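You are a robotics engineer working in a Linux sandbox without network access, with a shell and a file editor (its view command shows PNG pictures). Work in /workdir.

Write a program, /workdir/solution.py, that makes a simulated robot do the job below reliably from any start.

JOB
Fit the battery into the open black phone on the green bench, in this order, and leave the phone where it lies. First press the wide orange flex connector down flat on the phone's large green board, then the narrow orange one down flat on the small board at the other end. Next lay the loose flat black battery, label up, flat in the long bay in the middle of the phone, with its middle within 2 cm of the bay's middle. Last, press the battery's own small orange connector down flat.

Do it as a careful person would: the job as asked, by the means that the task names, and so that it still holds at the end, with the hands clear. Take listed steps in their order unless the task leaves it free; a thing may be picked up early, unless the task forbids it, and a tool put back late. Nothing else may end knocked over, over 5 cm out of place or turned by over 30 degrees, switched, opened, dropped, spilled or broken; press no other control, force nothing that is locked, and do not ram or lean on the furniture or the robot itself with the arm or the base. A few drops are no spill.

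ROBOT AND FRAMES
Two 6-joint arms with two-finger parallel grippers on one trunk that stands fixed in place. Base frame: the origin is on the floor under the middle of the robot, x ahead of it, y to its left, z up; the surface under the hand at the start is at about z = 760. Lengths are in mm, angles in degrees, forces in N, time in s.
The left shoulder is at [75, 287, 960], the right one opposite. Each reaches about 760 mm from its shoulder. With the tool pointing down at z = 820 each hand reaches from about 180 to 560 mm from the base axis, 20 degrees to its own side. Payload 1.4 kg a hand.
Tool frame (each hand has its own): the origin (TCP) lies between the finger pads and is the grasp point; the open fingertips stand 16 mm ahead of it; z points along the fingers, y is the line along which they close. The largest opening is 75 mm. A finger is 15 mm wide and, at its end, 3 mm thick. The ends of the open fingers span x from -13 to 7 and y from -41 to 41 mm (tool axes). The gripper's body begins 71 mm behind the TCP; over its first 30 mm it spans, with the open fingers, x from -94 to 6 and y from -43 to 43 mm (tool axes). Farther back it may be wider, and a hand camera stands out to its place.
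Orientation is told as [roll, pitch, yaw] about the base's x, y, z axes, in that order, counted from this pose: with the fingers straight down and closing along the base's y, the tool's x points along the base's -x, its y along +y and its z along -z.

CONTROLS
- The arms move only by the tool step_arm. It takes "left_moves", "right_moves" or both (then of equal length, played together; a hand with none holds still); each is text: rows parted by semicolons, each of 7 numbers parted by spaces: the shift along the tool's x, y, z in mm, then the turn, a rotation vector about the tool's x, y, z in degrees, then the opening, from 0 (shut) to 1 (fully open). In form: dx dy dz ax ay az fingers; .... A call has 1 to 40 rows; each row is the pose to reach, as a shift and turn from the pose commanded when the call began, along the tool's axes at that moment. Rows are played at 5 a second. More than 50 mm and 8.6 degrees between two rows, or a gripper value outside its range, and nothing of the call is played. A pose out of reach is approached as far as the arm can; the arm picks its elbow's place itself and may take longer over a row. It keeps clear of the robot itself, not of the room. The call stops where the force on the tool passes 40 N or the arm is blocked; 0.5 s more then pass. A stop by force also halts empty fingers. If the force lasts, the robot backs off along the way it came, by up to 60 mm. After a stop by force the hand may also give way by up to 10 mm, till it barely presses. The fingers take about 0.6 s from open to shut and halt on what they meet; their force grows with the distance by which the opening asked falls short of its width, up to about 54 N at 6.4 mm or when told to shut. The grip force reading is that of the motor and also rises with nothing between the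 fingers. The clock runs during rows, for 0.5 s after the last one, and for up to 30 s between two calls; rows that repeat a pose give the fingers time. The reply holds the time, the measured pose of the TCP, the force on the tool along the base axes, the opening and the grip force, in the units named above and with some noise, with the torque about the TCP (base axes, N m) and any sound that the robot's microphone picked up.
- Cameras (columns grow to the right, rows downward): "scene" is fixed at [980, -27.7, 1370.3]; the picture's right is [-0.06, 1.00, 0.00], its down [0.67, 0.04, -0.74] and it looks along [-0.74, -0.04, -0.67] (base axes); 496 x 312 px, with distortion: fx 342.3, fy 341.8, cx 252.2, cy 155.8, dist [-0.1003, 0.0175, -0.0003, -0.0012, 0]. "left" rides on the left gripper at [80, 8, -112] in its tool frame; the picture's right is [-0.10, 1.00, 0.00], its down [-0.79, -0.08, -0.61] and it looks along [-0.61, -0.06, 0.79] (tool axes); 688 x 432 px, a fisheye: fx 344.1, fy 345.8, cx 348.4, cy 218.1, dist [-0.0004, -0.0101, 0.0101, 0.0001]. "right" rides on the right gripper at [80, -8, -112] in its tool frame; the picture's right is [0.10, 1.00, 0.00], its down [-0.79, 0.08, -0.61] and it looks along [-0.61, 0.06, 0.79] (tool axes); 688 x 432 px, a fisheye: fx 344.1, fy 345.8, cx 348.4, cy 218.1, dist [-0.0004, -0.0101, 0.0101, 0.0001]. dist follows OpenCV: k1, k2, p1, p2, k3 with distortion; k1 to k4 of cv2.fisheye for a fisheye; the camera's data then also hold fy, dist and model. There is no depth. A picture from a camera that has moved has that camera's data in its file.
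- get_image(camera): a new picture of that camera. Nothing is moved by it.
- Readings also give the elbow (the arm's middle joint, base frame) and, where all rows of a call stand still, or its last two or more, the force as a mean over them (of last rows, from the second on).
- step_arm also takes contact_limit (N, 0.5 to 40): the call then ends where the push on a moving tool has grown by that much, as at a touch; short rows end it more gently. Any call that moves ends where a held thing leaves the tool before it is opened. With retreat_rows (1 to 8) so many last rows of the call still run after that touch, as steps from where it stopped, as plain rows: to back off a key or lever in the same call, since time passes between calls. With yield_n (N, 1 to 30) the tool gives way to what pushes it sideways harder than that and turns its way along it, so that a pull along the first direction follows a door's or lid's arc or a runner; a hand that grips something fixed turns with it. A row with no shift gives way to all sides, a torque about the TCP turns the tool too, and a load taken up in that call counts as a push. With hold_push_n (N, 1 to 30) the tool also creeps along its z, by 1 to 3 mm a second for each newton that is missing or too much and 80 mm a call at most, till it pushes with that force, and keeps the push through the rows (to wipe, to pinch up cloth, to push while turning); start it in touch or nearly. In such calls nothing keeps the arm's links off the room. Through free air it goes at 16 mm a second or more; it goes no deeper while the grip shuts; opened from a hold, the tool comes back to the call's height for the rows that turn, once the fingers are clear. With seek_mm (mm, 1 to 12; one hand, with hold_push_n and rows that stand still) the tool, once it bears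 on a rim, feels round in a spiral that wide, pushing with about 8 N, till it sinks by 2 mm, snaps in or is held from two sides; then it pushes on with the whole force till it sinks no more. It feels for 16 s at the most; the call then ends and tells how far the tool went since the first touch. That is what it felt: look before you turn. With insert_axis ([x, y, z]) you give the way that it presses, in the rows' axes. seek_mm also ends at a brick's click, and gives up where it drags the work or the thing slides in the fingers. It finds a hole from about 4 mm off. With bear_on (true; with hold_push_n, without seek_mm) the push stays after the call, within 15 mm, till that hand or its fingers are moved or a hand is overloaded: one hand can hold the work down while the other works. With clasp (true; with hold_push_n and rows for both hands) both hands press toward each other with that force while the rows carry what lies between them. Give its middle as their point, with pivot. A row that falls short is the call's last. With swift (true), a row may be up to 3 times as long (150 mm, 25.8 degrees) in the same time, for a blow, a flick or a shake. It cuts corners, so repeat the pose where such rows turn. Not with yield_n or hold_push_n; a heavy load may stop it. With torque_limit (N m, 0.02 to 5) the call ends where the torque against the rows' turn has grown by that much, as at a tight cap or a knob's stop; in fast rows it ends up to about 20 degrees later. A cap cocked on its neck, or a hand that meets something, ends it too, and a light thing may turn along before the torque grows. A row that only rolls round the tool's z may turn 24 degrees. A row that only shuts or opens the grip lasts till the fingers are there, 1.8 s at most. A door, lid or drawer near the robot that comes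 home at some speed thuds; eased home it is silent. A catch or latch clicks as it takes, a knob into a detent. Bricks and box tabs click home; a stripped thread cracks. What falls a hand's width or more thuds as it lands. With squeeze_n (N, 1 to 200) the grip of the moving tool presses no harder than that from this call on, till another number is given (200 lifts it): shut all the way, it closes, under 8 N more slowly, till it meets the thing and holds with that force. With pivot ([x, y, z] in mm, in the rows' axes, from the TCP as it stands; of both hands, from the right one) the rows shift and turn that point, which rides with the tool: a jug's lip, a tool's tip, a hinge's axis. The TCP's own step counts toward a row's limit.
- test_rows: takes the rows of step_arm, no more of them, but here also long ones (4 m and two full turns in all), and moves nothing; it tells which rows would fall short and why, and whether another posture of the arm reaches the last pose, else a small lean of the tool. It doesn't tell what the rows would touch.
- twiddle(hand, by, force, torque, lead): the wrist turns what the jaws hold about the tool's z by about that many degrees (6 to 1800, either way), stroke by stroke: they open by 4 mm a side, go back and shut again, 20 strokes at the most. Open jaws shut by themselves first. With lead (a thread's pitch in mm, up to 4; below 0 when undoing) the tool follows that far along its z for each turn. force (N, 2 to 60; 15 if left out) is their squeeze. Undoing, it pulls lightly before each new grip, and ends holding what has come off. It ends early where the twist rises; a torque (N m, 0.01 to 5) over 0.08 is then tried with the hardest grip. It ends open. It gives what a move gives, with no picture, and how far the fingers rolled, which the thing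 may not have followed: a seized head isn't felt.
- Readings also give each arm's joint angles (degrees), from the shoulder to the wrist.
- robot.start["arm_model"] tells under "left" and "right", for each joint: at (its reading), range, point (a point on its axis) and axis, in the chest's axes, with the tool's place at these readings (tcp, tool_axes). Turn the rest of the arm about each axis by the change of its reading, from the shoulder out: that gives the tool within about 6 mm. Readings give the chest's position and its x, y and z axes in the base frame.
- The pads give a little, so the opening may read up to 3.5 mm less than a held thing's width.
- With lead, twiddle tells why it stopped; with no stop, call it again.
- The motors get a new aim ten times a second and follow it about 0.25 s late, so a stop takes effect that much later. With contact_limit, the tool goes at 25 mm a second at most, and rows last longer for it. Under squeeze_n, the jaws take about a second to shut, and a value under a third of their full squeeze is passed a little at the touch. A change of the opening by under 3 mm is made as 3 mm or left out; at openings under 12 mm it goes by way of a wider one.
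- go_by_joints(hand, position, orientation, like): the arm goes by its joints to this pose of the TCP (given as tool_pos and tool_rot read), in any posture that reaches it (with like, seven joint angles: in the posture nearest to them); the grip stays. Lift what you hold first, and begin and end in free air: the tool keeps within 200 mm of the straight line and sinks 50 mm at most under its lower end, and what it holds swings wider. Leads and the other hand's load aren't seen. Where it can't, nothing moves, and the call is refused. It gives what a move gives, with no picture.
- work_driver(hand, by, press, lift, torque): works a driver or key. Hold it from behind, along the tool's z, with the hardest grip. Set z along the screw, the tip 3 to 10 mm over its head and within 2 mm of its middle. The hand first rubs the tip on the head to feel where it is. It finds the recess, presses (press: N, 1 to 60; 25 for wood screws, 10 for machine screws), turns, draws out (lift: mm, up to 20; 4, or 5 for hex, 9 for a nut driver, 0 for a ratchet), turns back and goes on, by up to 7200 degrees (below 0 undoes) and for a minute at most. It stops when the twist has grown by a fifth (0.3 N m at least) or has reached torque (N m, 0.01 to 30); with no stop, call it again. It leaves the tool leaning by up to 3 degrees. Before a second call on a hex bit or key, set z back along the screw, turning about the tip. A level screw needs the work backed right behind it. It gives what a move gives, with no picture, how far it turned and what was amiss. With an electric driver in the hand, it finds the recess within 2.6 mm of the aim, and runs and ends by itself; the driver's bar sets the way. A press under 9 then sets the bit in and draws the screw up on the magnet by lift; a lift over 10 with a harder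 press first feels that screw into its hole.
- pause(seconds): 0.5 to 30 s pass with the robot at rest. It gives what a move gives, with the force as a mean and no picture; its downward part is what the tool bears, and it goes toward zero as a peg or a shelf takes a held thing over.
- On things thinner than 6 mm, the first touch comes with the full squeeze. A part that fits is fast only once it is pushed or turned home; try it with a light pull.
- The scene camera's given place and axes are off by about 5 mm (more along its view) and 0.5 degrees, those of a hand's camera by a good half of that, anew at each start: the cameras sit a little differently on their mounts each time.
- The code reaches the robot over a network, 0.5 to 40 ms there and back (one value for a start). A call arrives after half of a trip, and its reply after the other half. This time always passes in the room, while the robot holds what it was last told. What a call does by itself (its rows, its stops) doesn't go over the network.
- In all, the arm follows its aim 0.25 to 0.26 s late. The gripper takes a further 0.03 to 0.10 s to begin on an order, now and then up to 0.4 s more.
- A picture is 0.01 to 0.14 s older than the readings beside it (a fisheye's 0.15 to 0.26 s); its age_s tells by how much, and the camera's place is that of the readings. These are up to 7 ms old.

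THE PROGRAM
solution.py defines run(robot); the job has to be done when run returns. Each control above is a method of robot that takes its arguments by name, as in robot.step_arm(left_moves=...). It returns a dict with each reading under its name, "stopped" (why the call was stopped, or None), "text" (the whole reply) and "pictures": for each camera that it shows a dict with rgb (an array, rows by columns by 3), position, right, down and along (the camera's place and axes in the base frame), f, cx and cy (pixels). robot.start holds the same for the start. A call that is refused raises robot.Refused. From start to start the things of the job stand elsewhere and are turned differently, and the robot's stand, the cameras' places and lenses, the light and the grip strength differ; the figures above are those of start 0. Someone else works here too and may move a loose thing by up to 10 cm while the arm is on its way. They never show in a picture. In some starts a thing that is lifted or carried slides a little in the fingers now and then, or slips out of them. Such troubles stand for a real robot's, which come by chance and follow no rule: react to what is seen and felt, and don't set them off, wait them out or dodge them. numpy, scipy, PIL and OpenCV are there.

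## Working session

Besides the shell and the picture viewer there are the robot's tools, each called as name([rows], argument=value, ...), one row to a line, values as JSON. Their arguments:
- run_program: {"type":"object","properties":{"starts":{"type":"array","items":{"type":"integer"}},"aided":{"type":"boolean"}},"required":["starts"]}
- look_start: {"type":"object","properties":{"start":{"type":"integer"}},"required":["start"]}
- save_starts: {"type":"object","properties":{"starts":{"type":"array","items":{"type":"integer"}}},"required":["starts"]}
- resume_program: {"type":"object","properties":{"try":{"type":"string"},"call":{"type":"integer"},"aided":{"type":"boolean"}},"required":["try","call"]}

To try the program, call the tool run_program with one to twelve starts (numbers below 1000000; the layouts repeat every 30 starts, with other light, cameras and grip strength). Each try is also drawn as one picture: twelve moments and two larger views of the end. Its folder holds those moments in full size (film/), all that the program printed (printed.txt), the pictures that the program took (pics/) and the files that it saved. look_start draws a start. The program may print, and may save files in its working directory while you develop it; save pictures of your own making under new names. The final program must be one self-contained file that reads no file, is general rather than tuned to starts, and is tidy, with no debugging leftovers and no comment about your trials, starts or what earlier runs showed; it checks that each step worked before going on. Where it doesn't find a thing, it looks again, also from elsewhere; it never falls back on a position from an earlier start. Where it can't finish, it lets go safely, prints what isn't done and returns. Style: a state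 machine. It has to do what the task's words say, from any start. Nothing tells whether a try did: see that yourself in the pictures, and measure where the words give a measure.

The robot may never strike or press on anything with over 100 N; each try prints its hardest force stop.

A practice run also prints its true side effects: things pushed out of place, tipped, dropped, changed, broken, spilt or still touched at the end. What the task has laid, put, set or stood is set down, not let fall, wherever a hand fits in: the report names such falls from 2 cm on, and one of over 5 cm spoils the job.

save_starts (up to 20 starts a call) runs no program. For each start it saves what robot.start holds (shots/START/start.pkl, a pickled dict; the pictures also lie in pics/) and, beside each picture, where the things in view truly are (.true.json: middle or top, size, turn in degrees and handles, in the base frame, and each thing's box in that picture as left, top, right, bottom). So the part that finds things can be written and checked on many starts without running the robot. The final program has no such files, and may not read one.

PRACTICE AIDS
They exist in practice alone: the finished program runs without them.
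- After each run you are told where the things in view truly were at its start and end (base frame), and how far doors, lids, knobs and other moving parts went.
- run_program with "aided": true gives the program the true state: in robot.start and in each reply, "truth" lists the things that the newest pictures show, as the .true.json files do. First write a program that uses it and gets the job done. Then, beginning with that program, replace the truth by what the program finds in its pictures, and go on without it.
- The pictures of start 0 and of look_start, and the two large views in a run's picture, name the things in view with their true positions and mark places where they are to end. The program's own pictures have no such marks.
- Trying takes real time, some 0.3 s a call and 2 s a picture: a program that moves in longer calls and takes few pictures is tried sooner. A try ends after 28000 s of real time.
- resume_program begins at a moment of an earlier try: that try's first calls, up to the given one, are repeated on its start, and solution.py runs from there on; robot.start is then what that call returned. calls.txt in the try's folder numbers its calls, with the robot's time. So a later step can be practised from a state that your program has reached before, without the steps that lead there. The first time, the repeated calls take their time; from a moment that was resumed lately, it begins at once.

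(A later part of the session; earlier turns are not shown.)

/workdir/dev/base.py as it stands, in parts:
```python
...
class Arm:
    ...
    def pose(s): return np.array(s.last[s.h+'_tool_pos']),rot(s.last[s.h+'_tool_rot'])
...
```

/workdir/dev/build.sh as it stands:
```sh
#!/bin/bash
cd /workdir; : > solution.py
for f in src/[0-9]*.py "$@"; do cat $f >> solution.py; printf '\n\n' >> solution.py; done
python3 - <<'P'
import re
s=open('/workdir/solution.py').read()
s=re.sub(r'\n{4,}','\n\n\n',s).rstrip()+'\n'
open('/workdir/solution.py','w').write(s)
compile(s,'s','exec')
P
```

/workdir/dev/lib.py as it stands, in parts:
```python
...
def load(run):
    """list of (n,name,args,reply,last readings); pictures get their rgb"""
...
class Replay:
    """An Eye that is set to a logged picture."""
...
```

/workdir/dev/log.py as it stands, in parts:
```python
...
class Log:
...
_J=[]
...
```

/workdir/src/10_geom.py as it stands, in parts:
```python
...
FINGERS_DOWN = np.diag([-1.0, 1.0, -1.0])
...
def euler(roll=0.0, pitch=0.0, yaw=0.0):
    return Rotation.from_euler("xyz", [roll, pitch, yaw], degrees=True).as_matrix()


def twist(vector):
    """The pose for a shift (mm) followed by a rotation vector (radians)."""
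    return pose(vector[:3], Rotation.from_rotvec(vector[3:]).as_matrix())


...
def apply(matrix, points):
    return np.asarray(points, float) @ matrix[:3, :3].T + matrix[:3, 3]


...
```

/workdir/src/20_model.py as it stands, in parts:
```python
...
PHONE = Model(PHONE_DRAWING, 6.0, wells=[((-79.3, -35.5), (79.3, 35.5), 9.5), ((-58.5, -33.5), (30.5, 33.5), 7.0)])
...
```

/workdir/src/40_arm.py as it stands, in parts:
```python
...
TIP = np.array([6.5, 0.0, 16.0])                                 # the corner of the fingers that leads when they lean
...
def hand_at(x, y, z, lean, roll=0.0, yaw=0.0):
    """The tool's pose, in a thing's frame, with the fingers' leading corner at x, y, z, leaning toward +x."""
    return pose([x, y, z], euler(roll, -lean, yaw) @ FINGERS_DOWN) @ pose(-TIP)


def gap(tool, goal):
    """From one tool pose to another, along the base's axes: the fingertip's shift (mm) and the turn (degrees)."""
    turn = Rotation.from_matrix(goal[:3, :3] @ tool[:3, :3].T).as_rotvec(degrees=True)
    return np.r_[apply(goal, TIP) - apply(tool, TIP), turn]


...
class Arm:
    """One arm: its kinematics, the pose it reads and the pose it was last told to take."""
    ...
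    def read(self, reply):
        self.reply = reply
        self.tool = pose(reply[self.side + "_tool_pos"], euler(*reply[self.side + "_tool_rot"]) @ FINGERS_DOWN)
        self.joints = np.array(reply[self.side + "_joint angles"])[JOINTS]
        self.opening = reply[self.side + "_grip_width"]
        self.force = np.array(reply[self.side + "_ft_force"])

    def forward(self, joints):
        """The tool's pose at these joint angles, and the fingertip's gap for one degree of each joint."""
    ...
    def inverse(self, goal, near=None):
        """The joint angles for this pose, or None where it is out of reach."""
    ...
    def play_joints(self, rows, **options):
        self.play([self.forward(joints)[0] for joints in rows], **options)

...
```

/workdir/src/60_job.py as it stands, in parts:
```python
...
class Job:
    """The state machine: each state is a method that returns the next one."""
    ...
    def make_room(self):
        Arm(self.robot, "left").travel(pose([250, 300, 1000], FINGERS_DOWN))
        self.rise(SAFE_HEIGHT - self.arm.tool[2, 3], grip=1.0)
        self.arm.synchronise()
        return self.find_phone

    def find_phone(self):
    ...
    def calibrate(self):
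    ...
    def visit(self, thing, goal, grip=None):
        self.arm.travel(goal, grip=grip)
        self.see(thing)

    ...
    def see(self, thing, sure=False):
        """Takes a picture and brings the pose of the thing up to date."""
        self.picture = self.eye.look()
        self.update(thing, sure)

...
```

```bash
cd /workdir; cat dev/log.py dev/lib.py dev/tr.sh dev/tl.py dev/v3.py dev/v8.py dev/kin.py; ls runs; ls runs/017_start14 | head -20; ls runs/017_start14/pics | wc -l
```

```text
import pickle
np.set_printoptions(suppress=True,precision=1,linewidth=200)
def show(T):
    v=untwist(T); return ' '.join('%.1f'%x for x in np.r_[v[:3],np.degrees(v[3:])])
_out=open('trace.txt','w')
def note(*a): print(*a,file=_out,flush=True)
class Log:
    def __init__(s,robot):
        s.r=robot;s.start=robot.start;s.Refused=robot.Refused;s.n=0;s.truth={};s.f=open('log.pkl','wb');s.keep('start',{},robot.start)
    def keep(s,name,k,r):
        for t in r.get('truth') or []: s.truth[t['name']]=t
        r=dict(r);r['pictures']={c:{a:b for a,b in p.items() if a!='rgb'} for c,p in (r.get('pictures') or {}).items()}
        pickle.dump((s.n,name,k,r),s.f);s.f.flush()
        if r.get('heard'): note('   [%d] heard %s'%(s.n,r['heard']),r.get('right_ft_force'))
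        if r.get('stopped'): note('   [%d] STOPPED %s'%(s.n,r['stopped']))
        if 'out of reach' in r.get('text',''): note('   [%d] OUT OF REACH'%s.n)
    def __getattr__(s,name):
        def f(**k):
            r=getattr(s.r,name)(**k);s.n+=1;s.keep(name,k,r);return r
        return f
    def tr(s):
        t=s.truth;g=lambda k:(t[k].get('now') if 'now' in t[k] else '%d,%d,%d y%d t%d'%(*t[k]['centre'],t[k].get('yaw'),t[k].get('tilt'))) if k in t else '-'
        return ' | '.join(str(g(k)) for k in['wide flex connector','narrow flex connector','battery connector','open black phone','phone battery']) if t else ''
def _wrap(cls,name,after=None,before=None):
    f=getattr(cls,name)
    def g(s,*a,**k):
        if before: before(s,*a)
        r=f(s,*a,**k)
        if after: after(s,r,*a)
        return r
    g.__name__=name;setattr(cls,name,g)
_J=[]
def _upd(s,r,thing,*a):
    t=apply(inv(s.where[thing])@s.arm.tool,TIP);rel=inv(s.where[thing])@s.arm.tool@pose(rotation=FINGERS_DOWN)
    x=''
    if thing is PHONE and s.where[BATTERY] is not None and s.on_phone(): x='bay: '+show(inv(IN_BAY)@inv(s.where[PHONE])@s.where[BATTERY])
    note('  %d %s tip %s lean %s sh %.2f n %d %s'%(s.robot.n,'P' if thing is PHONE else 'B',t,Rotation.from_matrix(rel[:3,:3]).as_euler('xyz',degrees=True),s.eye.fit.share,s.eye.fit.count,x))
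_wrap(Job,'update',_upd)
_wrap(Flap,'angle',lambda s,r,*a:note('  angle',s.name,r,_J[0].robot.tr()))
_wrap(Eye,'calibrate',lambda s,r:note('  calibrate',r,s.mount[:3,3]))
_wrap(Eye,'find',lambda s,r,p,m,*a:note('  %d find'%s.arm.robot.n,'P' if m is PHONE else 'B',None if r is None else show(r)+' sh %.2f n %d'%(s.fit.share,s.fit.count)))
for _n in [n for n in vars(Job) if n.split('_')[0] in('make','find','press','grasp','lay','check','nudge','drag','recover','withdraw','inspect','calibrate') and n not in('press_flex','press_on')]:
    _wrap(Job,_n,before=lambda s,*a,n=_n:note('%d == %s'%(s.robot.n,n),s.robot.tr(),'open %.1f'%s.arm.opening))
def run(robot):
    j=Job(Log(robot));_J.append(j);j.run();note('end',j.robot.n,j.robot.tr(),j.done)
import glob,pickle,sys,time
for _f in sorted(glob.glob('/workdir/src/[0-9]*.py')): exec(compile(open(_f).read(),_f,'exec'))
def save(n,im): cv2.imwrite(n,np.ascontiguousarray(np.uint8(np.clip(im,0,255))[:,:,::-1]))
def draw(pic,pairs,z=2,crop=None):
    im=cv2.resize(np.uint8(255*(np.clip(pic.rgb,0,255)/255)**.75),None,fx=z,fy=z,interpolation=cv2.INTER_CUBIC)
    for (m,seen),c in zip(pairs,[(0,255,255),(255,0,255),(255,255,0),(255,0,0)]):
        px=pic.project(apply(seen,m.outline(seen)[0]))
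        sh=pic.sample(px[:,None],pic.free)[:,0]>250
        for p,s in zip((px+.5)*z-.5,sh): cv2.circle(im,tuple(np.int32(p*16)),14 if s else 6,c,-1,cv2.LINE_AA,4)
    if crop: im=im[int(crop[1]*z):int(crop[3]*z),int(crop[0]*z):int(crop[2]*z)]
    return im
def tile(ims,n):
    ims=list(ims)
    while len(ims)%n: ims.append(ims[0]*0)
    return np.vstack([np.hstack(ims[i:i+n]) for i in range(0,len(ims),n)])
def show(T): 
    v=untwist(T); return ' '.join('%6.2f'%x for x in np.r_[v[:3],np.degrees(v[3:])])
def toolpose(r,h='right'): return pose(r[h+'_tool_pos'],euler(*r[h+'_tool_rot'])@FINGERS_DOWN)
def meas(pic,model,seen,win=2.5):
    points,along,outward,contrast=model.outline(seen);pixels=pic.project(apply(seen,points))
    t=pic.project(apply(seen,points+.1*along))-pixels;n=t[:,::-1]*[1,-1]/norm(t,axis=1)[:,None]
    n*=np.sign(np.sum(n*(pic.project(apply(seen,points+.1*outward))-pixels),1))[:,None]
    s,pl=edge_peaks(pic,pixels,n,contrast,win);b=np.argmax(s*np.exp(-.5*(pl/(win/1.5))**2),1);r=np.arange(len(b))
    return pixels+n*pl[r,b][:,None],n,s[r,b],pl[r,b]
import os,json
np.set_printoptions(suppress=True,precision=2,linewidth=200)
def load(run):
    """list of (n,name,args,reply,last readings); pictures get their rgb"""
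    run=glob.glob('/workdir/runs/%s*'%run)[0];f=open(run+'/log.pkl','rb');L=[];last=None
    files=sorted(glob.glob(run+'/pics/*_right.png'));k=0
    while True:
        try: n,name,a,r=pickle.load(f)
        except EOFError: break
        if 'right_tool_pos' in r: last=r
        if 'right' in r['pictures']:
            r['pictures']['right']['rgb']=cv2.imread(files[k])[:,:,::-1];k+=1
        L.append((n,name,a,r,last))
    return L
class Replay:
    """An Eye that is set to a logged picture."""
    def __init__(s,run):
        s.L=load(run);s.start=s.L[0][3];s.A=Arm(s,'right');s.E=Eye(s.A);s.pics=[l[0] for l in s.L if l[1]=='get_image' and 'right' in l[3]['pictures']]
        s.at(s.pics[0]);s.E.calibrate()
    def at(s,n):
        s.n=n;s.A.read(s.L[n][4]);return s.E.look()
    def get_image(s,camera): return s.L[s.n][3]
def ortho(pic,seen,x0,x1,y0,y1,z,k=8):
    y,x=np.meshgrid(np.arange(y0,y1,1/k),np.arange(x0,x1,1/k))
    return cv2.remap(pic.rgb,np.float32(pic.project(apply(seen,np.stack([x,y,x*0+z],-1)))),None,cv2.INTER_CUBIC)
#!/bin/bash
# tr.sh N pattern : trace of the last run's starts
cd /workdir; n=$(ls runs | tail -1 | cut -c1-3); for d in runs/${1:-$n}_*; do echo "## $d"; if [ -n "$2" ]; then sed -n "/$2/,\$p" $d/trace.txt; else grep -vE '^  [0-9]+ [PB] tip' $d/trace.txt; fi | cut -c1-${3:-140}; done
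exec(open('dev/lib.py').read())
L=load(sys.argv[1]);a,b=(int(sys.argv[2]),int(sys.argv[3])) if len(sys.argv)>2 else(0,9999);prev=None
for n,name,k,r,last in L:
    t={x['name']:x for x in r.get('truth') or []}
    if name=='get_image' and a<=n<=b:
        g=lambda k:(t[k].get('now') if 'now' in t[k] else [int(v) for v in t[k]['centre']]+[t[k].get('yaw'),t[k].get('tilt')]) if k in t else '-'
        s=' '.join(str(g(k)) for k in['wide flex connector','narrow flex connector','battery connector','main board','open black phone','phone battery'])
        if s!=prev: print(n,s)
        prev=s
exec(open('dev/lib.py').read())
R=Replay(sys.argv[1]);ims=[]
for n in map(int,sys.argv[2:]):
    pic=R.at(n);im=pic.rgb.copy();im[cv2.morphologyEx(pic.free,cv2.MORPH_GRADIENT,np.ones((2,2),np.uint8))>0]=(255,0,255);ims.append(im)
save('dev/a.png',tile(ims,2))
exec(open('dev/lib.py').read())
def grid(im,x0,y0,k,x1,y1):
    im=np.ascontiguousarray(np.uint8(255*(np.clip(im,0,255)/255)**.7))
    for x in range(int(np.ceil(x0/5)*5),int(x1),5): cv2.line(im,(0,int((x-x0)*k)),(10,int((x-x0)*k)),(255,0,255),1);cv2.putText(im,str(x),(12,int((x-x0)*k)+4),0,.35,(255,0,255))
    for y in range(int(np.ceil(y0/5)*5),int(y1),5): cv2.line(im,(int((y-y0)*k),0),(int((y-y0)*k),10),(255,0,255),1);cv2.putText(im,str(y),(int((y-y0)*k)-8,22),0,.35,(255,0,255))
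    return im
if __name__=='__main__':
    R=Replay('015');E=R.E
    pic=R.at(62);b=E.find(pic,BATTERY,pose([532,86,752],euler(yaw=46)),40);a=grid(ortho(pic,E.fit.seen,-46,46,-35,35,5,8),-46,-35,8,46,35)
    R=Replay('011');E=R.E;ims=[]
    for n in(51,58):
        pic=R.at(n);E.find(pic,PHONE,pose([440,-30,755],euler(yaw=45)),40);ims.append(grid(ortho(pic,E.fit.seen,-86,-49.2,-42,42,7,10),-86,-42,10,-49,42))
    c=np.vstack(ims);h=min(len(a),len(c));save('dev/a.png',np.hstack([a[:h],c[:h]]))
import numpy as np, pickle, json
from scipy.spatial.transform import Rotation as Rot
from scipy.optimize import least_squares
R0=np.diag([-1.,1,-1])
def rot(rpy): return Rot.from_euler('xyz',rpy,degrees=True).as_matrix()@R0
class Kin:
    def __init__(s,m,chest=(0,0,960)):
        s.m=m; s.c=np.array(chest,float); s.idx=[0,1,3,4,5,6]
    def fk(s,q):
        m=s.m; R=np.eye(3); t=np.zeros(3)
        for i in s.idx:
            a=np.array(m['axis'][i]);p=np.array(m['point'][i])
            Ri=Rot.from_rotvec(a*np.radians(q[i]-m['at'][i])).as_matrix()
            t=t+R@(p-Ri@p); R=R@Ri
        return R@np.array(m['tcp'])+t+s.c, R@np.array(m['tool_axes']).T
    def ik(s,p,R,q0=None):
        q0=np.array(s.m['at'] if q0 is None else q0,float); rg=np.array(s.m['range'])[s.idx]
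        def f(x):
            q=q0.copy();q[s.idx]=x; pp,RR=s.fk(q)
            return np.r_[pp-p,Rot.from_matrix(RR@R.T).as_rotvec()*300]
        r=least_squares(f,np.clip(q0[s.idx],rg[:,0]+.1,rg[:,1]-.1),bounds=(rg[:,0],rg[:,1]))
        q=q0.copy();q[s.idx]=r.x
        return q,np.linalg.norm(r.fun)
def truth(s):
    T={}
    for c in ['scene','right','left']:
        for t in json.load(open(f'/workdir/shots/{s}/pics/000_{c}.true.json'))['things']: T.setdefault(t['name'],t)
    return T
if __name__=='__main__':
    st=pickle.load(open('shots/0/start.pkl','rb'))
    K={h:Kin(st['arm_model'][h]) for h in ['left','right']}
    for s in range(30):
        T=truth(s); b=np.array(T['phone battery']['centre']); p=np.array(T['open black phone']['centre'])
        u=np.array([.707,.707,0]); out=[]
        for h,yaw in [('right',45),('left',45),('left',-135)]:
            o=[]
            for tgt in [b+[0,0,14],p-10*u+[0,0,20],p+42*u+[0,0,18]]:
                ok=None
                for th in range(0,60,5):
                    q,e=K[h].ik(tgt,rot([0,-th if yaw>0 else th,yaw]))
                    if e<1 and q[3]>30: ok=th;break
                o.append(ok)
            out.append(o)
        print(s,b,out)
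def jac(K,q):
    p,R=K.fk(q);J=[]
    for i in K.idx:
        d=np.array(q,float);d[i]+=1e-3;p2,R2=K.fk(d)
        J.append(np.r_[(p2-p)/1000,Rot.from_matrix(R2@R.T).as_rotvec()]/np.radians(1e-3))
    return np.array(J).T
003_start1
004_start5
005_start7
006_start14
006_start19
006_start8
007_start6
008_start6
009_start6
010_start7
011_start7
012_start7
013_start7
014_start7
015_start7
016_start14
016_start5
017_start14
017_start17
calls.txt
film
film.png
log.pkl
pics
printed.txt
solution.py
trace.txt
84
```

```bash
cd /workdir; cut -c1-190 runs/017_start14/trace.txt
```

```text
0 == make_room 24.1 | 22.0 | - | 473,-61,766 y-136 t0 | 581,113,762 y-135 t0 open 74.9
3 == find_phone 24.1 | 22.0 | - | 473,-61,766 y-136 t0 | 581,113,762 y-135 t0 open 74.9
  7 find P 474.7 -54.7 765.0 1.6 -0.3 41.6 sh 0.92 n 712
7 == calibrate 24.1 | 22.0 | - | 473,-61,766 y-136 t0 | 581,113,762 y-135 t0 open 74.9
  calibrate True [  82.    -5.8 -111. ]
  11 P tip [-24.3   2.2  80.5] lean [-2.2 -8.8  0.6] sh 0.89 n 672 
11 == press_wide 24.1 | 22.0 | 55.0 | 473,-61,766 y-136 t0 | 581,113,762 y-135 t0 open 74.9
  13 P tip [54.7 -2.4 38.3] lean [  0.1 -19.6  -0.1] sh 0.72 n 307 
  16 P tip [54.7 -0.4 19.3] lean [  0.5 -20.4  -0.4] sh 0.69 n 319 
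   [22] heard snap [-1.7, -1.8, 13.9]
  25 P tip [51.3  0.6 33.2] lean [ -0.  -19.3   0.3] sh 0.67 n 303 
  27 P tip [39.4 -0.2 34.5] lean [  0.1 -19.9   0. ] sh 0.76 n 389 
  30 P tip [38.7 -1.1 20.7] lean [  0.1 -19.9   0.2] sh 0.71 n 363 
  39 P tip [38.3 -0.9 35.2] lean [ -0.  -19.5   0. ] sh 0.77 n 396 
  angle wide flex connector 0.0 1.3 | 21.9 | 55.0 | 473,-61,766 y-136 t0 | 581,113,762 y-135 t0
39 == press_narrow 1.3 | 21.9 | 55.0 | 473,-61,766 y-136 t0 | 581,113,762 y-135 t0 open 0.0
  41 P tip [-68.5  -6.8  33.6] lean [  0.1 -15.3  -0.3] sh 0.95 n 416 
  47 P tip [-67.4  -8.3  17.2] lean [  1.  -14.8  -0.3] sh 0.97 n 336 
  51 P tip [-67.3 -11.4  17.5] lean [  0.4 -14.3   0.1] sh 0.93 n 325 
  53 P tip [-66.9 -10.   17.7] lean [  0.7 -14.5  -0.4] sh 0.95 n 333 
  62 P tip [-66.6  -9.5  38.2] lean [ -0.4 -15.5  -0. ] sh 0.94 n 433 
  angle narrow flex connector 1.0 1.4 | 1.4 | 55.0 | 474,-61,766 y-136 t0 | 581,113,762 y-135 t0
62 == find_battery 1.4 | 1.4 | 55.0 | 474,-61,766 y-136 t0 | 581,113,762 y-135 t0 open 0.0
  65 find B 583.0 121.7 768.0 2.6 -1.5 43.2 sh 0.81 n 196
65 == grasp_battery 1.4 | 1.4 | 55.0 | 474,-61,766 y-136 t0 | 581,113,762 y-135 t0 open 74.9
  67 B tip [-0.7 -1.8 43.4] lean [ -1.2 -43.8   0.3] sh 0.77 n 196 
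  70 B tip [-4.1  1.8 10.5] lean [  0.1 -43.7  -0.1] sh 0.78 n 197 
  75 B tip [-2.5 -0.2  3.5] lean [ -0.8 -44.7   0.2] sh 0.73 n 185 
  80 B tip [-3.4  0.5  3.2] lean [ -0.4 -44.4   0. ] sh 0.76 n 192 
  82 B tip [-2.9  0.1  4.7] lean [ -0.4 -45.    0.1] sh 0.75 n 173 
83 == lay_battery 1.4 | 1.4 | 55.0 | 474,-61,766 y-136 t0 | 578,111,777 y-135 t1 open 61.9
  84 B tip [-2.6  0.1  4.6] lean [ -0.3 -44.8  -0. ] sh 0.67 n 155 
  86 B tip [-2.7  0.1  4.8] lean [ -0.6 -44.2   0.4] sh 0.88 n 131 
  86 P tip [-19.7   1.3  22.6] lean [ -0.9 -44.1  -0.6] sh 0.85 n 160 bay: -2.5 1.1 12.9 -0.2 0.1 -1.2
  91 B tip [-2.6  0.1  4.7] lean [ -0.5 -44.3   0.3] sh 0.87 n 129 
  91 P tip [-18.5  -0.1  18.4] lean [ -1.9 -44.1   0.7] sh 0.80 n 129 bay: -1.4 -0.3 8.7 -1.0 0.1 -0.5
  96 B tip [-2.6  0.1  4.7] lean [ -0.6 -44.3   0.3] sh 0.88 n 131 
  96 P tip [-19.2   1.5  17.5] lean [ -1.2 -43.2   0.4] sh 0.73 n 153 bay: -2.1 1.4 7.7 -0.4 1.1 -0.3
  101 B tip [-2.7  0.1  4.8] lean [ -0.6 -44.3   0.4] sh 0.87 n 129 
  101 P tip [-18.5   1.   18.1] lean [ -0.6 -43.4   0.1] sh 0.81 n 162 bay: -1.5 1.0 8.3 0.0 0.9 -0.2
  106 B tip [-2.6  0.1  4.7] lean [ -0.6 -44.4   0.3] sh 0.88 n 131 
  106 P tip [-19.4   1.6  17.5] lean [ -0.5 -43.2   0.3] sh 0.74 n 154 bay: -2.4 1.5 7.7 0.1 1.1 0.0
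  110 B tip [-2.3  0.1  4.7] lean [ -0.5 -44.5   0.2] sh 0.85 n 127 
  110 P tip [-17.6  -0.3  18.8] lean [ -0.8 -43.6   0.1] sh 0.80 n 146 bay: -0.8 -0.4 9.1 -0.2 0.9 -0.3
  113 B tip [-2.5  0.1  4.7] lean [ -0.7 -43.7   0.5] sh 0.85 n 127 
  113 P tip [-16.   -0.1  10.4] lean [ -0.1 -43.3  -0.1] sh 0.68 n 216 bay: 1.0 -0.3 0.7 0.4 0.3 -0.2
  116 B tip [-2.6  0.1  4.8] lean [ -0.9 -43.6   0.6] sh 0.87 n 130 
  116 P tip [-15.2  -0.2  12. ] lean [ -0.7 -42.7   0.9] sh 0.68 n 221 bay: 1.8 -0.3 2.2 0.1 0.9 0.4
118 == check_battery 1.4 | 1.5 | 54.8 | 470,-63,766 y-136 t0 | 460,-74,769 y-135 t0 open 70.1
  120 B tip [25.4 -3.8 59.9] lean [ 0.8 -8.2  0.5] sh 0.79 n 117 
  120 P tip [ 8.3 -3.3 65.4] lean [  0.2 -10.8   1. ] sh 0.73 n 256 bay: 0.1 -0.3 -0.7 -0.5 -2.6 0.4
120 == press_tab 1.4 | 1.5 | 54.8 | 470,-63,766 y-136 t0 | 460,-74,769 y-135 t0 open 74.9
  122 B tip [ 53.6 -23.8  34.2] lean [  0.3 -20.5  -0.4] sh 0.69 n 88 
  angle battery connector 17.0 1.4 | 1.5 | 54.8 | 470,-63,766 y-136 t0 | 460,-74,769 y-135 t0
  125 B tip [ 50.  -21.3  20. ] lean [  1.6 -19.2  -0.7] sh 0.64 n 87 
  130 B tip [ 48.  -22.2  19.7] lean [  1.5 -18.1  -0.2] sh 0.67 n 92 
  131 B tip [ 48.1 -22.2  19.7] lean [  1.6 -18.   -0.1] sh 0.67 n 92 
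  132 B tip [ 48.1 -22.2  19.8] lean [  1.6 -18.   -0.1] sh 0.67 n 92 
  135 B tip [ 49.1 -22.5  13.8] lean [  1.  -19.    0.1] sh 0.65 n 91 
  140 B tip [ 54.5 -22.3   9.9] lean [  0.8 -19.4   1.4] sh 0.64 n 88 
  147 B tip [ 61.  -23.   35.3] lean [  0.2 -18.9   2.4] sh 0.66 n 77 
  angle battery connector 1.0 1.5 | 1.6 | 16.8 | 465,-67,766 y-137 t0 | 454,-77,769 y-140 t0
147 == withdraw 1.5 | 1.6 | 16.8 | 465,-67,766 y-137 t0 | 454,-77,769 y-140 t0 open 0.0
end 148 1.5 | 1.6 | 16.8 | 465,-67,766 y-137 t0 | 454,-77,769 y-140 t0 4
```

```bash
cd /workdir; cat > dev/y1.py <<'E'
exec(open('dev/lib.py').read())
R=Replay(sys.argv[1]);a,b=int(sys.argv[2]),int(sys.argv[3])
for n,name,k,r,last in R.L[a:b]:
    if name=='step_arm':
        R.A.read(r);print(n,R.A.joints,apply(R.A.tool,TIP),r['right_ft_force'],r['clock'])
    elif name=='get_image': print(n,'look',r['pictures'].get('right',{}).get('age_s'),r.get('clock'))
E
python3 dev/y1.py 017_start14 84 147
```

```text
84 look 0.218 None
85 [ 26.6  28.7 122.9 -15.6  78.3  -9.6] [455.49 -69.68 787.12] [0.1, -0.5, -1.0] 111.8
86 look 0.224 None
87 [ 26.7  30.1 122.9 -16.8  78.2 -10.2] [455.84 -69.43 779.4 ] [-3.2, -2.4, 0.1] 113.5
88 [ 26.8  29.5 122.9 -16.   78.3 -10.7] [454.62 -69.69 781.97] [0.0, -0.4, -2.8] 115.1
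89 [ 26.7  29.5 122.9 -16.4  78.6 -10.6] [456.87 -70.12 782.6 ] [0.6, 0.3, 0.2] 116.6
90 [ 26.7  29.5 122.9 -16.5  78.5 -10.5] [456.98 -69.55 783.03] [0.3, -0.3, -0.1] 117.9
91 look 0.23 None
92 [ 26.6  29.5 122.9 -16.2  78.  -10.5] [455.43 -69.11 782.5 ] [-3.0, -1.2, -1.9] 119.2
93 [ 26.6  29.5 122.9 -16.4  78.1 -10.5] [456.5  -69.81 782.72] [2.2, 1.1, -1.1] 120.6
94 [ 26.6  29.6 122.9 -16.8  78.1 -10.5] [457.47 -69.26 783.45] [-3.5, -1.5, 0.9] 121.9
95 [ 26.7  29.6 122.9 -16.3  78.  -10.4] [455.44 -68.98 782.21] [-2.8, -0.4, 0.3] 123.2
96 look 0.217 None
97 [ 26.4  29.6 122.9 -16.5  77.5 -10.4] [456.33 -69.25 783.15] [-1.1, 0.5, 0.5] 124.9
98 [ 26.4  29.6 122.9 -16.6  77.5 -10.7] [456.89 -69.07 783.46] [-1.1, -1.3, -0.3] 126.2
99 [ 26.4  29.6 122.9 -16.5  77.5 -10.7] [456.78 -69.7  783.14] [-1.4, -1.0, -1.0] 127.6
100 [ 26.4  29.6 122.9 -16.5  77.5 -10.2] [456.33 -68.85 783.25] [-1.3, 0.0, 1.5] 128.9
101 look 0.213 None
102 [ 26.4  29.6 122.9 -16.7  77.5 -10.6] [456.9  -68.78 783.26] [-2.2, -1.3, 0.7] 130.2
103 [ 26.3  29.6 122.8 -16.5  77.5 -10.7] [456.76 -69.79 783.14] [-0.5, -0.2, 1.4] 131.6
104 [ 26.2  29.6 122.8 -16.7  77.5 -10.3] [458.09 -69.73 783.67] [0.0, 1.3, -0.3] 132.9
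105 [ 26.1  29.6 122.8 -16.2  77.1 -10.5] [456.14 -70.13 782.83] [-0.2, 0.3, -1.2] 134.2
106 look 0.21 None
107 [ 26.1  29.6 122.8 -16.6  77.6 -10.4] [458.41 -70.89 783.46] [-1.3, -0.2, 0.8] 135.9
108 [ 26.1  29.6 122.8 -16.3  77.3 -10.4] [456.77 -70.86 782.73] [-2.3, -0.2, 1.2] 137.4
109 [ 26.1  29.6 122.7 -16.6  77.3 -10.4] [458.37 -70.11 783.67] [-0.6, -1.7, 1.2] 138.7
110 look 0.211 None
111 [ 26.   31.2 122.5 -17.7  76.8 -10.4] [458.13 -69.03 775.55] [-1.0, 0.6, -0.6] 140.2
112 [ 26.1  31.2 122.4 -17.4  76.9 -10.4] [458.01 -69.4  775.33] [0.7, 0.5, -1.5] 141.5
113 look 0.202 None
114 [ 26.1  30.6 122.4 -16.1  76.9 -10.8] [455.25 -70.51 776.85] [0.4, 0.3, -0.6] 143.1
115 [ 26.1  30.6 122.4 -16.2  76.9 -11.2] [456.12 -70.91 777.07] [1.3, 0.5, -1.0] 144.4
116 look 0.204 None
117 [ 26.1  30.6 122.4 -16.3  76.9 -11.2] [456.26 -70.61 777.18] [0.9, -0.1, -0.2] 146.1
118 [ 26.1  24.8 120.3  -9.2  76.9 -11.2] [460.04 -68.93 815.86] [2.8, 1.1, 1.4] 147.9
119 [ 29.9  52.5  58.6  57.4  85.2 -12.3] [476.01 -55.54 827.69] [-4.0, -1.8, 0.2] 153.2
120 look 0.211 None
121 [ 27.7  48.9  71.8  36.   82.7 -12.7] [511.48 -49.21 805.05] [5.9, 2.5, 0.3] 155.9
122 look 0.213 None
123 [ 27.6  50.9  71.3  36.3  82.7 -12.3] [508.09 -51.62 790.64] [-1.1, 0.4, -0.7] 158.2
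124 [ 27.6  50.9  71.3  36.3  82.4 -12.3] [507.83 -51.06 790.55] [-4.0, -2.8, -0.2] 159.5
125 look 0.204 None
126 [ 27.5  50.9  70.9  36.9  82.7 -12.8] [508.36 -52.78 791.64] [1.4, 1.1, 0.9] 161.0
127 [ 27.5  51.2  70.5  37.2  82.7 -12.8] [508.61 -52.72 790.94] [-0.9, 0.2, 0.1] 162.3
128 [ 27.5  51.3  70.1  37.9  82.7 -12.8] [507.73 -52.76 792.14] [-5.3, -3.2, -0.1] 163.6
129 [ 27.5  51.6  69.9  38.   82.7 -12.9] [507.24 -53.4  790.14] [-3.7, -1.2, 0.5] 164.9
130 look 0.231 None
131 look 0.221 None
132 look 0.204 None
133 [ 27.5  51.6  71.9  35.4  82.7 -12.9] [507.41 -53.42 782.04] [-3.5, -1.3, -0.5] 167.2
134 [ 27.5  51.6  71.5  35.8  82.7 -12.9] [508.23 -53.3  784.04] [1.5, 0.5, -0.4] 168.5
135 look 0.212 None
136 [ 27.6  52.3  71.3  34.4  82.7 -12.7] [512.35 -49.79 780.14] [0.7, 0.2, -0.8] 170.2
137 [ 27.5  52.3  70.9  35.2  82.9 -12.7] [511.76 -51.61 781.34] [-5.8, -2.5, 0.5] 171.7
138 [ 27.5  52.6  70.3  35.6  82.9 -12.3] [512.2  -50.68 781.34] [-2.3, -0.5, -0.3] 173.2
139 [ 27.6  52.6  70.5  35.3  82.9 -12.4] [511.92 -50.26 780.54] [2.2, 1.4, -0.8] 174.7
140 look 0.218 None
141 [ 27.5  52.6  71.8  32.8  83.1 -11.1] [514.47 -49.46 775.45] [-2.6, -1.5, -0.2] 176.6
142 [ 27.5  52.6  72.4  32.4  83.  -11.1] [513.43 -50.06 773.65] [5.0, 2.7, -0.8] 178.1
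143 [ 27.7  52.7  72.7  32.2  83.9 -10.9] [512.26 -51.09 771.34] [2.3, 1.6, 1.5] 179.2
144 [ 27.8  52.7  73.   32.2  84.  -10.9] [510.99 -51.95 769.44] [-1.9, -1.4, 4.4] 180.3
145 [ 27.7  52.6  72.8  32.4  84.  -10.9] [511.62 -51.63 771.54] [-5.5, -3.2, 0.0] 181.8
146 [ 27.7  49.2  70.8  37.2  84.  -10.9] [512.39 -51.95 806.34] [0.2, -0.5, -0.2] 183.1
```

```bash
cd /workdir; cat > dev/y2.py <<'E'
exec(open('dev/lib.py').read())
for run in ['017_start14','017_start17','016_start5']:
    L=load(run);class_=type('R',(),{'start':L[0][3]});A=Arm(class_,'right');E=[];D=[]
    for n,name,k,r,last in L:
        if name=='step_arm' and 'right_moves' in k:
            A.read(r);E.append(gap(A.forward(A.joints)[0],A.tool));D.append(A.inverse(A.tool)-A.joints)
    E=np.array(E);D=np.array(D);print(run,E.mean(0),E.std(0));print(D.mean(0),D.std(0))
print(L[20][3]['text'])
E
python3 dev/y2.py; cut -c1-150 runs/017_start17/trace.txt | sed -n '/find_battery/,$p'
```

```text
017_start14 [-0.23  0.06  0.17  0.   -0.01  0.  ] [0.26 0.25 0.3  0.04 0.05 0.05]
[ 0.02 -0.07  0.09 -0.03  0.01  0.02] [0.03 0.05 0.09 0.08 0.05 0.04]
017_start17 [-0.01  0.04 -0.09 -0.   -0.   -0.  ] [0.26 0.27 0.28 0.04 0.06 0.05]
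[ 0.01  0.    0.02 -0.03  0.    0.01] [0.03 0.05 0.09 0.08 0.05 0.04]
016_start5 [ 0.08 -0.02  0.21  0.   -0.   -0.01] [0.27 0.27 0.27 0.04 0.06 0.05]
[-0.01 -0.02 -0.03  0.04  0.    0.  ] [0.03 0.05 0.06 0.06 0.04 0.04]
taken
68 == find_battery 1.3 | 1.4 | 55.0 | 472,-132,766 y-136 t0 | 617,-78,762 y-135 t0 open 0.0
  71 find B None
  71 find B 618.2 -70.5 767.9 3.3 -3.1 44.2 sh 0.91 n 136
71 == grasp_battery 1.3 | 1.4 | 55.0 | 472,-132,766 y-136 t0 | 617,-78,762 y-135 t0 open 74.4
71 == drag_battery 1.3 | 1.4 | 55.0 | 472,-132,766 y-136 t0 | 617,-78,762 y-135 t0 open 74.4
  73 B tip [ 4.5 27.9 37.5] lean [ 15.9 -36.   -0.3] sh 0.75 n 189 
   [74] heard click [3.5, 1.9, 1.1]
   [77] heard click [3.9, 0.9, 0.4]
  79 B tip [-0.  26.5 14.3] lean [ 15.1 -33.7   0.5] sh 0.78 n 188 
  84 B tip [-0.1 25.5  9.9] lean [ 15.  -34.1  -0.2] sh 0.78 n 184 
  89 B tip [-1.2 26.3 14.1] lean [ 14.2 -33.4   0.8] sh 0.78 n 186 
  94 B tip [-1.7 27.   7.6] lean [ 16.5 -34.2  -0.3] sh 0.77 n 180 
  110 B tip [-1.3 26.6 33.1] lean [ 14.3 -34.5   0.1] sh 0.89 n 224 
110 == grasp_battery 1.3 | 1.4 | 54.9 | 472,-132,766 y-136 t0 | 594,-48,762 y-135 t0 open 0.0
  112 B tip [-7.7 -1.7 46. ] lean [ -0.1 -25.6   0.3] sh 0.87 n 221 
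  116 B tip [ 0.1  0.6 14.7] lean [ -0.4 -26.1   0.1] sh 0.83 n 210 
  121 B tip [-5.9  0.5  6. ] lean [  0.  -25.1   0.1] sh 0.87 n 221 
  123 B tip [-4.1  0.  14. ] lean [  0.  -25.6  -0.2] sh 0.88 n 222 
  128 B tip [-1.3 -0.8  4.8] lean [ -0.4 -26.7   0.1] sh 0.85 n 214 
  133 B tip [-2.4  1.2  0.9] lean [  0.1 -26.8  -0. ] sh 0.83 n 210 
  135 B tip [-3.   0.2  1. ] lean [  0.2 -26.7  -0.1] sh 0.84 n 185 
136 == lay_battery 1.3 | 1.4 | 54.9 | 472,-132,766 y-136 t0 | 592,-48,784 y-135 t0 open 62.0
  137 B tip [-2.8  0.2  1. ] lean [  0.2 -26.6  -0.1] sh 0.78 n 173 
  139 B tip [-3.5  0.1  1.7] lean [  0.5 -26.1   0.4] sh 0.82 n 122 
  139 P tip [-18.8  -5.2  23. ] lean [ -0.3 -25.9  -0.8] sh 0.84 n 225 bay: -0.9 -5.4 16.3 -0.7 0.1 -1.5
  144 B tip [-3.5  0.1  1.8] lean [  0.5 -26.    0.4] sh 0.81 n 121 
  144 P tip [-16.4   1.1  15.1] lean [  1.1 -26.5   0.1] sh 0.72 n 224 bay: 1.6 1.1 8.3 0.6 -0.5 -0.1
  149 B tip [-3.5  0.1  1.8] lean [  0.5 -26.1   0.4] sh 0.83 n 123 
  149 P tip [-22.7   1.8  15. ] lean [  0.9 -25.3   0. ] sh 0.66 n 207 bay: -4.8 1.7 8.2 0.3 0.7 -0.2
  154 B tip [-3.5  0.1  1.8] lean [  0.5 -26.    0.4] sh 0.81 n 121 
  154 P tip [-18.9   1.4  15.1] lean [  0.7 -26.4   0.8] sh 0.73 n 226 bay: -0.9 1.3 8.4 0.2 -0.4 0.5
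  158 B tip [-3.5  0.1  1.7] lean [  0.4 -26.    0.4] sh 0.82 n 122 
  158 P tip [-18.    0.3  15.3] lean [  0.4 -26.6   0.5] sh 0.74 n 217 bay: -0.0 0.2 8.6 -0.1 -0.6 0.1
  161 B tip [-3.5  0.1  1.8] lean [  0.5 -26.1   0.4] sh 0.82 n 122 
  161 P tip [-17.1   0.3  10.1] lean [  0.4 -26.5   0.5] sh 0.69 n 242 bay: 0.9 0.2 3.4 -0.0 -0.5 0.0
163 == check_battery 1.3 | 1.5 | 54.8 | 472,-132,766 y-136 t0 | 461,-143,769 y-136 t0 open 70.0
  165 B tip [23.1 -0.5 59.2] lean [ 0.1 -7.5  0.4] sh 0.81 n 120 
  165 P tip [ 5.6  0.1 64.7] lean [ -0.5 -10.1   0.6] sh 0.75 n 268 bay: -0.2 -0.0 -0.5 -0.6 -2.7 0.1
165 == press_tab 1.3 | 1.5 | 54.8 | 472,-132,766 y-136 t0 | 461,-143,769 y-136 t0 open 75.2
  167 B tip [ 51.8 -25.1  31.1] lean [ -0.2 -20.7  -0.9] sh 0.69 n 91 
  angle battery connector 16.0 1.3 | 1.5 | 54.8 | 472,-132,766 y-136 t0 | 461,-143,769 y-136 t0
  170 B tip [ 49.5 -21.4  20.1] lean [  1.  -19.7   0.6] sh 0.70 n 98 
  172 B tip [ 48.2 -22.8  20.8] lean [  0.5 -19.1  -0.9] sh 0.70 n 97 
  177 B tip [ 49.2 -22.   15.8] lean [  0.5 -18.9   0. ] sh 0.70 n 98 
  180 B tip [ 51.7 -23.3   8.8] lean [  0.2 -19.2   0.3] sh 0.65 n 92 
   [183] heard thud [5.4, 1.5, 2.8]
  187 B tip [ 51.6 -22.4  35.2] lean [ -0.5 -20.   -0.3] sh 0.72 n 93 
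  angle battery connector -10.0 1.4 | 1.5 | 0.0 | 472,-132,766 y-136 t0 | 461,-143,769 y-136 t0
187 == withdraw 1.4 | 1.5 | 0.0 | 472,-132,766 y-136 t0 | 461,-143,769 y-136 t0 open 0.0
end 188 1.4 | 1.5 | 0.0 | 472,-132,766 y-136 t0 | 461,-143,769 y-136 t0 4
```

```bash
cd /workdir; python3 dev/y1.py 017_start17 111 162 | cut -c1-110
```

```text
111 [ 23.4  65.1  40.6  47.3  78.6 -17.9] [588.76 -48.67 812.87] [12.0, 4.8, -0.4] 142.4
112 look 0.257 None
113 [ 23.9  67.8  43.2  41.8  78.6 -17.3] [589.43 -42.19 778.37] [-0.2, -0.7, -0.7] 143.8
114 [ 23.9  67.8  42.7  42.   79.  -17.3] [591.58 -42.87 781.08] [-8.6, -4.2, 1.1] 145.1
115 [ 23.9  67.9  42.5  42.   79.  -17.2] [591.79 -42.47 780.58] [10.7, 4.6, -0.9] 146.5
116 look 0.257 None
117 [ 23.4  67.9  42.4  42.6  78.6 -17.4] [592.07 -46.74 781.07] [-7.3, -3.8, -0.3] 148.1
118 [ 23.3  67.9  42.7  42.8  78.2 -17.6] [589.89 -47.32 779.46] [-13.0, -6.8, 0.5] 149.7
119 [ 23.6  67.8  42.1  43.4  78.9 -17.6] [589.77 -46.16 782.45] [-7.1, -3.7, -0.7] 151.0
120 [ 23.6  68.1  43.5  41.7  78.9 -17.5] [589.48 -46.36 773.85] [6.2, 2.7, -0.9] 152.6
121 look 0.253 None
122 [ 23.7  67.4  43.2  42.   78.9 -17.2] [591.33 -45.06 782.07] [6.0, 2.4, -0.5] 154.3
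123 look 0.258 None
124 [ 23.7  67.3  46.6  38.2  78.8 -17.1] [590.54 -44.25 768.39] [-11.9, -4.8, 0.9] 156.5
125 [ 23.7  67.3  46.2  38.2  78.9 -17.2] [593.02 -43.53 771.61] [2.1, 1.4, -0.6] 157.9
126 [ 23.7  67.   46.7  38.1  78.8 -17.6] [592.36 -44.46 771.1 ] [-8.0, -3.4, 0.5] 159.2
127 [ 23.7  67.   46.5  38.2  78.8 -17.2] [592.3  -43.41 772.61] [2.7, 0.7, -1.0] 160.7
128 look 0.229 None
129 [ 23.7  66.9  46.6  38.6  78.8 -17.5] [590.26 -44.78 772.19] [5.5, 2.2, -0.5] 162.3
130 [ 23.6  66.9  47.6  37.1  78.8 -17.2] [592.32 -44.39 768.72] [6.6, 2.1, 0.5] 163.9
131 [ 23.6  66.8  47.8  37.3  78.6 -17.2] [590.7  -45.39 768.  ] [-4.5, -1.0, -0.5] 165.2
132 [ 23.6  66.7  47.9  37.   78.4 -17.2] [590.95 -43.61 768.82] [4.7, 1.9, 1.0] 166.6
133 look 0.227 None
134 [ 23.7  66.7  48.   37.   78.3 -17.2] [590.1  -43.51 768.71] [1.3, 0.4, 0.8] 169.4
135 look 0.257 None
136 [ 23.7  65.7  44.8  41.6  78.4 -17.2] [589.74 -43.27 790.5 ] [8.5, 2.9, -0.3] 171.0
137 look 0.235 None
138 [ 18.6  30.1 109.9  13.3  77.9 -20.2] [ 459.44 -143.34  789.36] [3.0, -0.3, -1.1] 176.8
139 look 0.226 None
140 [ 18.6  31.6 110.2  12.9  76.1 -21.3] [ 453.11 -140.5   778.15] [-0.6, -0.1, -3.2] 178.6
141 [ 18.6  31.2 110.5  12.1  76.  -21.2] [ 455.68 -138.75  781.09] [-3.3, -1.2, -0.8] 180.2
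142 [ 18.6  31.1 110.5  12.2  76.  -21.4] [ 455.6  -139.17  781.29] [-1.3, -0.1, 0.9] 181.5
143 [ 18.6  31.1 110.7  12.2  76.1 -20.9] [ 454.23 -139.48  780.58] [-3.1, -0.1, -0.3] 182.9
144 look 0.253 None
145 [ 18.7  31.1 110.7  12.4  77.  -21.1] [ 453.93 -142.04  779.85] [-0.2, -0.6, 0.5] 184.5
146 [ 18.7  31.1 110.8  12.4  76.8 -21.3] [ 453.1  -141.91  779.15] [-1.5, -1.7, -0.6] 185.9
147 [ 18.7  31.  110.8  12.5  76.8 -21.2] [ 453.   -142.01  779.95] [4.5, 0.8, -1.0] 187.2
148 [ 18.6  30.7 111.   12.6  76.8 -21. ] [ 452.21 -142.72  781.15] [-0.3, -0.8, -0.9] 188.6
149 look 0.248 None
150 [ 18.5  30.7 111.2  11.6  76.9 -21. ] [ 455.95 -142.12  781.78] [-2.1, -0.3, -0.1] 190.4
151 [ 18.5  30.7 111.3  11.3  76.6 -21.2] [ 456.17 -141.95  781.49] [-3.3, -1.4, -0.3] 191.9
152 [ 18.5  30.7 111.3  11.1  76.3 -21.2] [ 455.99 -140.59  781.8 ] [-0.7, -0.4, 1.0] 193.2
153 [ 18.6  30.7 111.3  11.3  76.3 -21.6] [ 455.47 -140.82  781.49] [-0.7, -0.7, 0.5] 194.6
154 look 0.252 None
155 [ 18.6  30.7 111.4  10.8  76.8 -21.3] [ 457.86 -141.29  781.9 ] [-0.6, -0.3, 0.0] 196.2
156 [ 18.5  30.7 111.3  11.   76.8 -21. ] [ 456.97 -141.68  781.49] [-2.1, -0.9, 0.1] 197.6
157 [ 18.5  30.7 111.4  10.9  76.6 -21.3] [ 456.98 -141.25  781.6 ] [-0.9, -0.7, 1.1] 199.0
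158 look 0.234 None
159 [ 18.6  31.9 111.5   9.5  76.6 -21.3] [ 458.4  -140.43  774.2 ] [2.5, 0.0, -0.4] 200.8
160 [ 18.7  31.5 111.5  10.1  76.6 -21.2] [ 456.46 -139.87  776.39] [0.0, 0.5, -1.0] 202.2
161 look 0.228 None
```

```bash
cd /workdir; cat > dev/y3.py <<'E'
exec(open('dev/lib.py').read())
# reconstruct commanded joints of every small step
out=[]
for run in sys.argv[1:]:
    L=load(run);class_=type('R',(),{'start':L[0][3]});A=Arm(class_,'right');cmd=None
    for n,name,k,r,last in L:
        if name=='go_by_joints' and k['hand']=='right': cmd=pose(k['position'],euler(*k['orientation'])@FINGERS_DOWN);A.read(r)
        if name=='step_arm' and 'right_moves' in k:
            before=A.joints.copy();A.read(r)
            if cmd is None: continue
            rows=np.array([list(map(float,x.split())) for x in k['right_moves'].split(';')])
            P=[cmd@twist(np.r_[x[:3],np.radians(x[3:6])]) for x in rows];cmd=P[-1]
            if 4<=len(P)<=8:
                q=[A.inverse(p) for p in P[-2:]]
                if q[0] is None or q[1] is None or norm(q[0]-q[1])<0.05: continue
                out.append(np.array([q[1]-before,q[0]-q[1],A.joints-before,before]))
out=np.array(out);print(len(out));pickle.dump(out,open('dev/steps.pkl','wb'))
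for j in range(6):
    w,l,g=out[:,0,j],out[:,1,j],out[:,2,j];idle=np.abs(l)<.03
    print('joint',j,'idle n',idle.sum(),'mean %.2f sd %.2f'%(g[idle].mean(),g[idle].std()))
    for lo,hi in((-9,-.8),(-.8,-.3),(-.3,-.0),(0.0,.3),(.3,.8),(.8,9)):
        m=~idle&(w>lo)&(w<=hi)
        if m.sum(): print('   want %.1f..%.1f n %d lead %.2f err mean %.2f sd %.2f stuck %.2f'%(lo,hi,m.sum(),l[m].mean(),(g-w)[m].mean(),(g-w)[m].std(),(np.abs(g[m])<.05).mean()))
E
python3 dev/y3.py 017_start14 017_start17 016_start5 016_start14 015_start7
```

```text
273
joint 0 idle n 239 mean 0.01 sd 0.09
   want -9.0..-0.8 n 6 lead -0.49 err mean 0.14 sd 0.28 stuck 0.00
   want -0.8..-0.3 n 9 lead -0.63 err mean 0.32 sd 0.15 stuck 0.00
   want -0.3..-0.0 n 7 lead -0.29 err mean -0.02 sd 0.11 stuck 0.29
   want 0.0..0.3 n 8 lead 0.19 err mean 0.02 sd 0.12 stuck 0.25
   want 0.3..0.8 n 3 lead 0.36 err mean 0.06 sd 0.14 stuck 0.00
   want 0.8..9.0 n 1 lead 0.36 err mean -0.13 sd 0.00 stuck 0.00
joint 1 idle n 135 mean 0.01 sd 0.11
   want -9.0..-0.8 n 30 lead -1.04 err mean 0.04 sd 0.36 stuck 0.00
   want -0.8..-0.3 n 26 lead -0.78 err mean 0.08 sd 0.22 stuck 0.08
   want -0.3..-0.0 n 23 lead -0.61 err mean 0.10 sd 0.16 stuck 0.35
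   want 0.0..0.3 n 9 lead 0.70 err mean -0.14 sd 0.12 stuck 0.67
   want 0.3..0.8 n 14 lead 0.90 err mean 0.16 sd 0.23 stuck 0.00
   want 0.8..9.0 n 33 lead 0.88 err mean 0.08 sd 0.27 stuck 0.00
joint 2 idle n 197 mean -0.01 sd 0.25
   want -9.0..-0.8 n 22 lead -0.52 err mean -0.10 sd 0.38 stuck 0.00
   want -0.8..-0.3 n 4 lead 0.02 err mean 0.06 sd 0.39 stuck 0.00
   want -0.3..-0.0 n 6 lead 0.22 err mean 0.01 sd 0.16 stuck 0.17
   want 0.0..0.3 n 6 lead 0.17 err mean -0.30 sd 0.14 stuck 0.33
   want 0.3..0.8 n 10 lead 0.58 err mean -0.24 sd 0.37 stuck 0.00
   want 0.8..9.0 n 21 lead 0.59 err mean -0.06 sd 0.42 stuck 0.00
joint 3 idle n 95 mean 0.09 sd 0.27
   want -9.0..-0.8 n 53 lead -0.55 err mean 0.08 sd 0.38 stuck 0.00
   want -0.8..-0.3 n 55 lead -0.56 err mean 0.13 sd 0.38 stuck 0.05
   want -0.3..-0.0 n 19 lead -0.37 err mean 0.17 sd 0.22 stuck 0.26
   want 0.0..0.3 n 10 lead 0.33 err mean 0.14 sd 0.27 stuck 0.10
   want 0.3..0.8 n 12 lead 0.25 err mean 0.19 sd 0.34 stuck 0.08
   want 0.8..9.0 n 23 lead 0.31 err mean -0.03 sd 0.36 stuck 0.00
joint 4 idle n 116 mean -0.01 sd 0.10
   want -9.0..-0.8 n 12 lead -0.31 err mean -0.14 sd 0.34 stuck 0.00
   want -0.8..-0.3 n 27 lead -0.36 err mean 0.09 sd 0.13 stuck 0.04
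   want -0.3..-0.0 n 50 lead -0.30 err mean 0.02 sd 0.13 stuck 0.18
   want 0.0..0.3 n 35 lead 0.25 err mean 0.05 sd 0.11 stuck 0.11
   want 0.3..0.8 n 22 lead 0.35 err mean 0.00 sd 0.19 stuck 0.00
   want 0.8..9.0 n 11 lead 0.57 err mean -0.46 sd 0.37 stuck 0.00
joint 5 idle n 120 mean 0.03 sd 0.09
   want -9.0..-0.8 n 7 lead -0.40 err mean 0.05 sd 0.13 stuck 0.00
   want -0.8..-0.3 n 28 lead -0.36 err mean 0.07 sd 0.11 stuck 0.00
   want -0.3..-0.0 n 47 lead -0.35 err mean -0.03 sd 0.11 stuck 0.06
   want 0.0..0.3 n 44 lead 0.24 err mean 0.04 sd 0.13 stuck 0.16
   want 0.3..0.8 n 22 lead 0.24 err mean -0.04 sd 0.13 stuck 0.00
   want 0.8..9.0 n 5 lead 0.28 err mean -0.03 sd 0.10 stuck 0.00
```

```bash
cd /workdir; cat > dev/x4.py <<'E'
def run(robot):
    j=Job(Log(robot));_J.append(j);j.make_room();j.find_phone();j.calibrate();A=j.arm
    j.visit(PHONE,j.where[PHONE]@hand_at(-15,0,45,25),grip=1.0)
    q0=A.inverse(A.tool);S=np.array([.06,.1,.08,.08,.08,.08]);out=[]
    seq=list(range(0,18))+list(range(18,-18,-1))+list(range(-18,10))
    for i,k in enumerate(seq):
        A.play_joints([q0+S*k]);v=None
        if i%3==0:
            j.see(PHONE,True);v=inv(j.where[PHONE])@A.tool
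        out.append((S*k,A.joints-q0,A.inverse(A.tool)-q0,A.tool,v))
    pickle.dump((q0,out),open('x4.pkl','wb'))
E
dev/build.sh dev/log.py dev/x4.py
```

```text
(no output)
```

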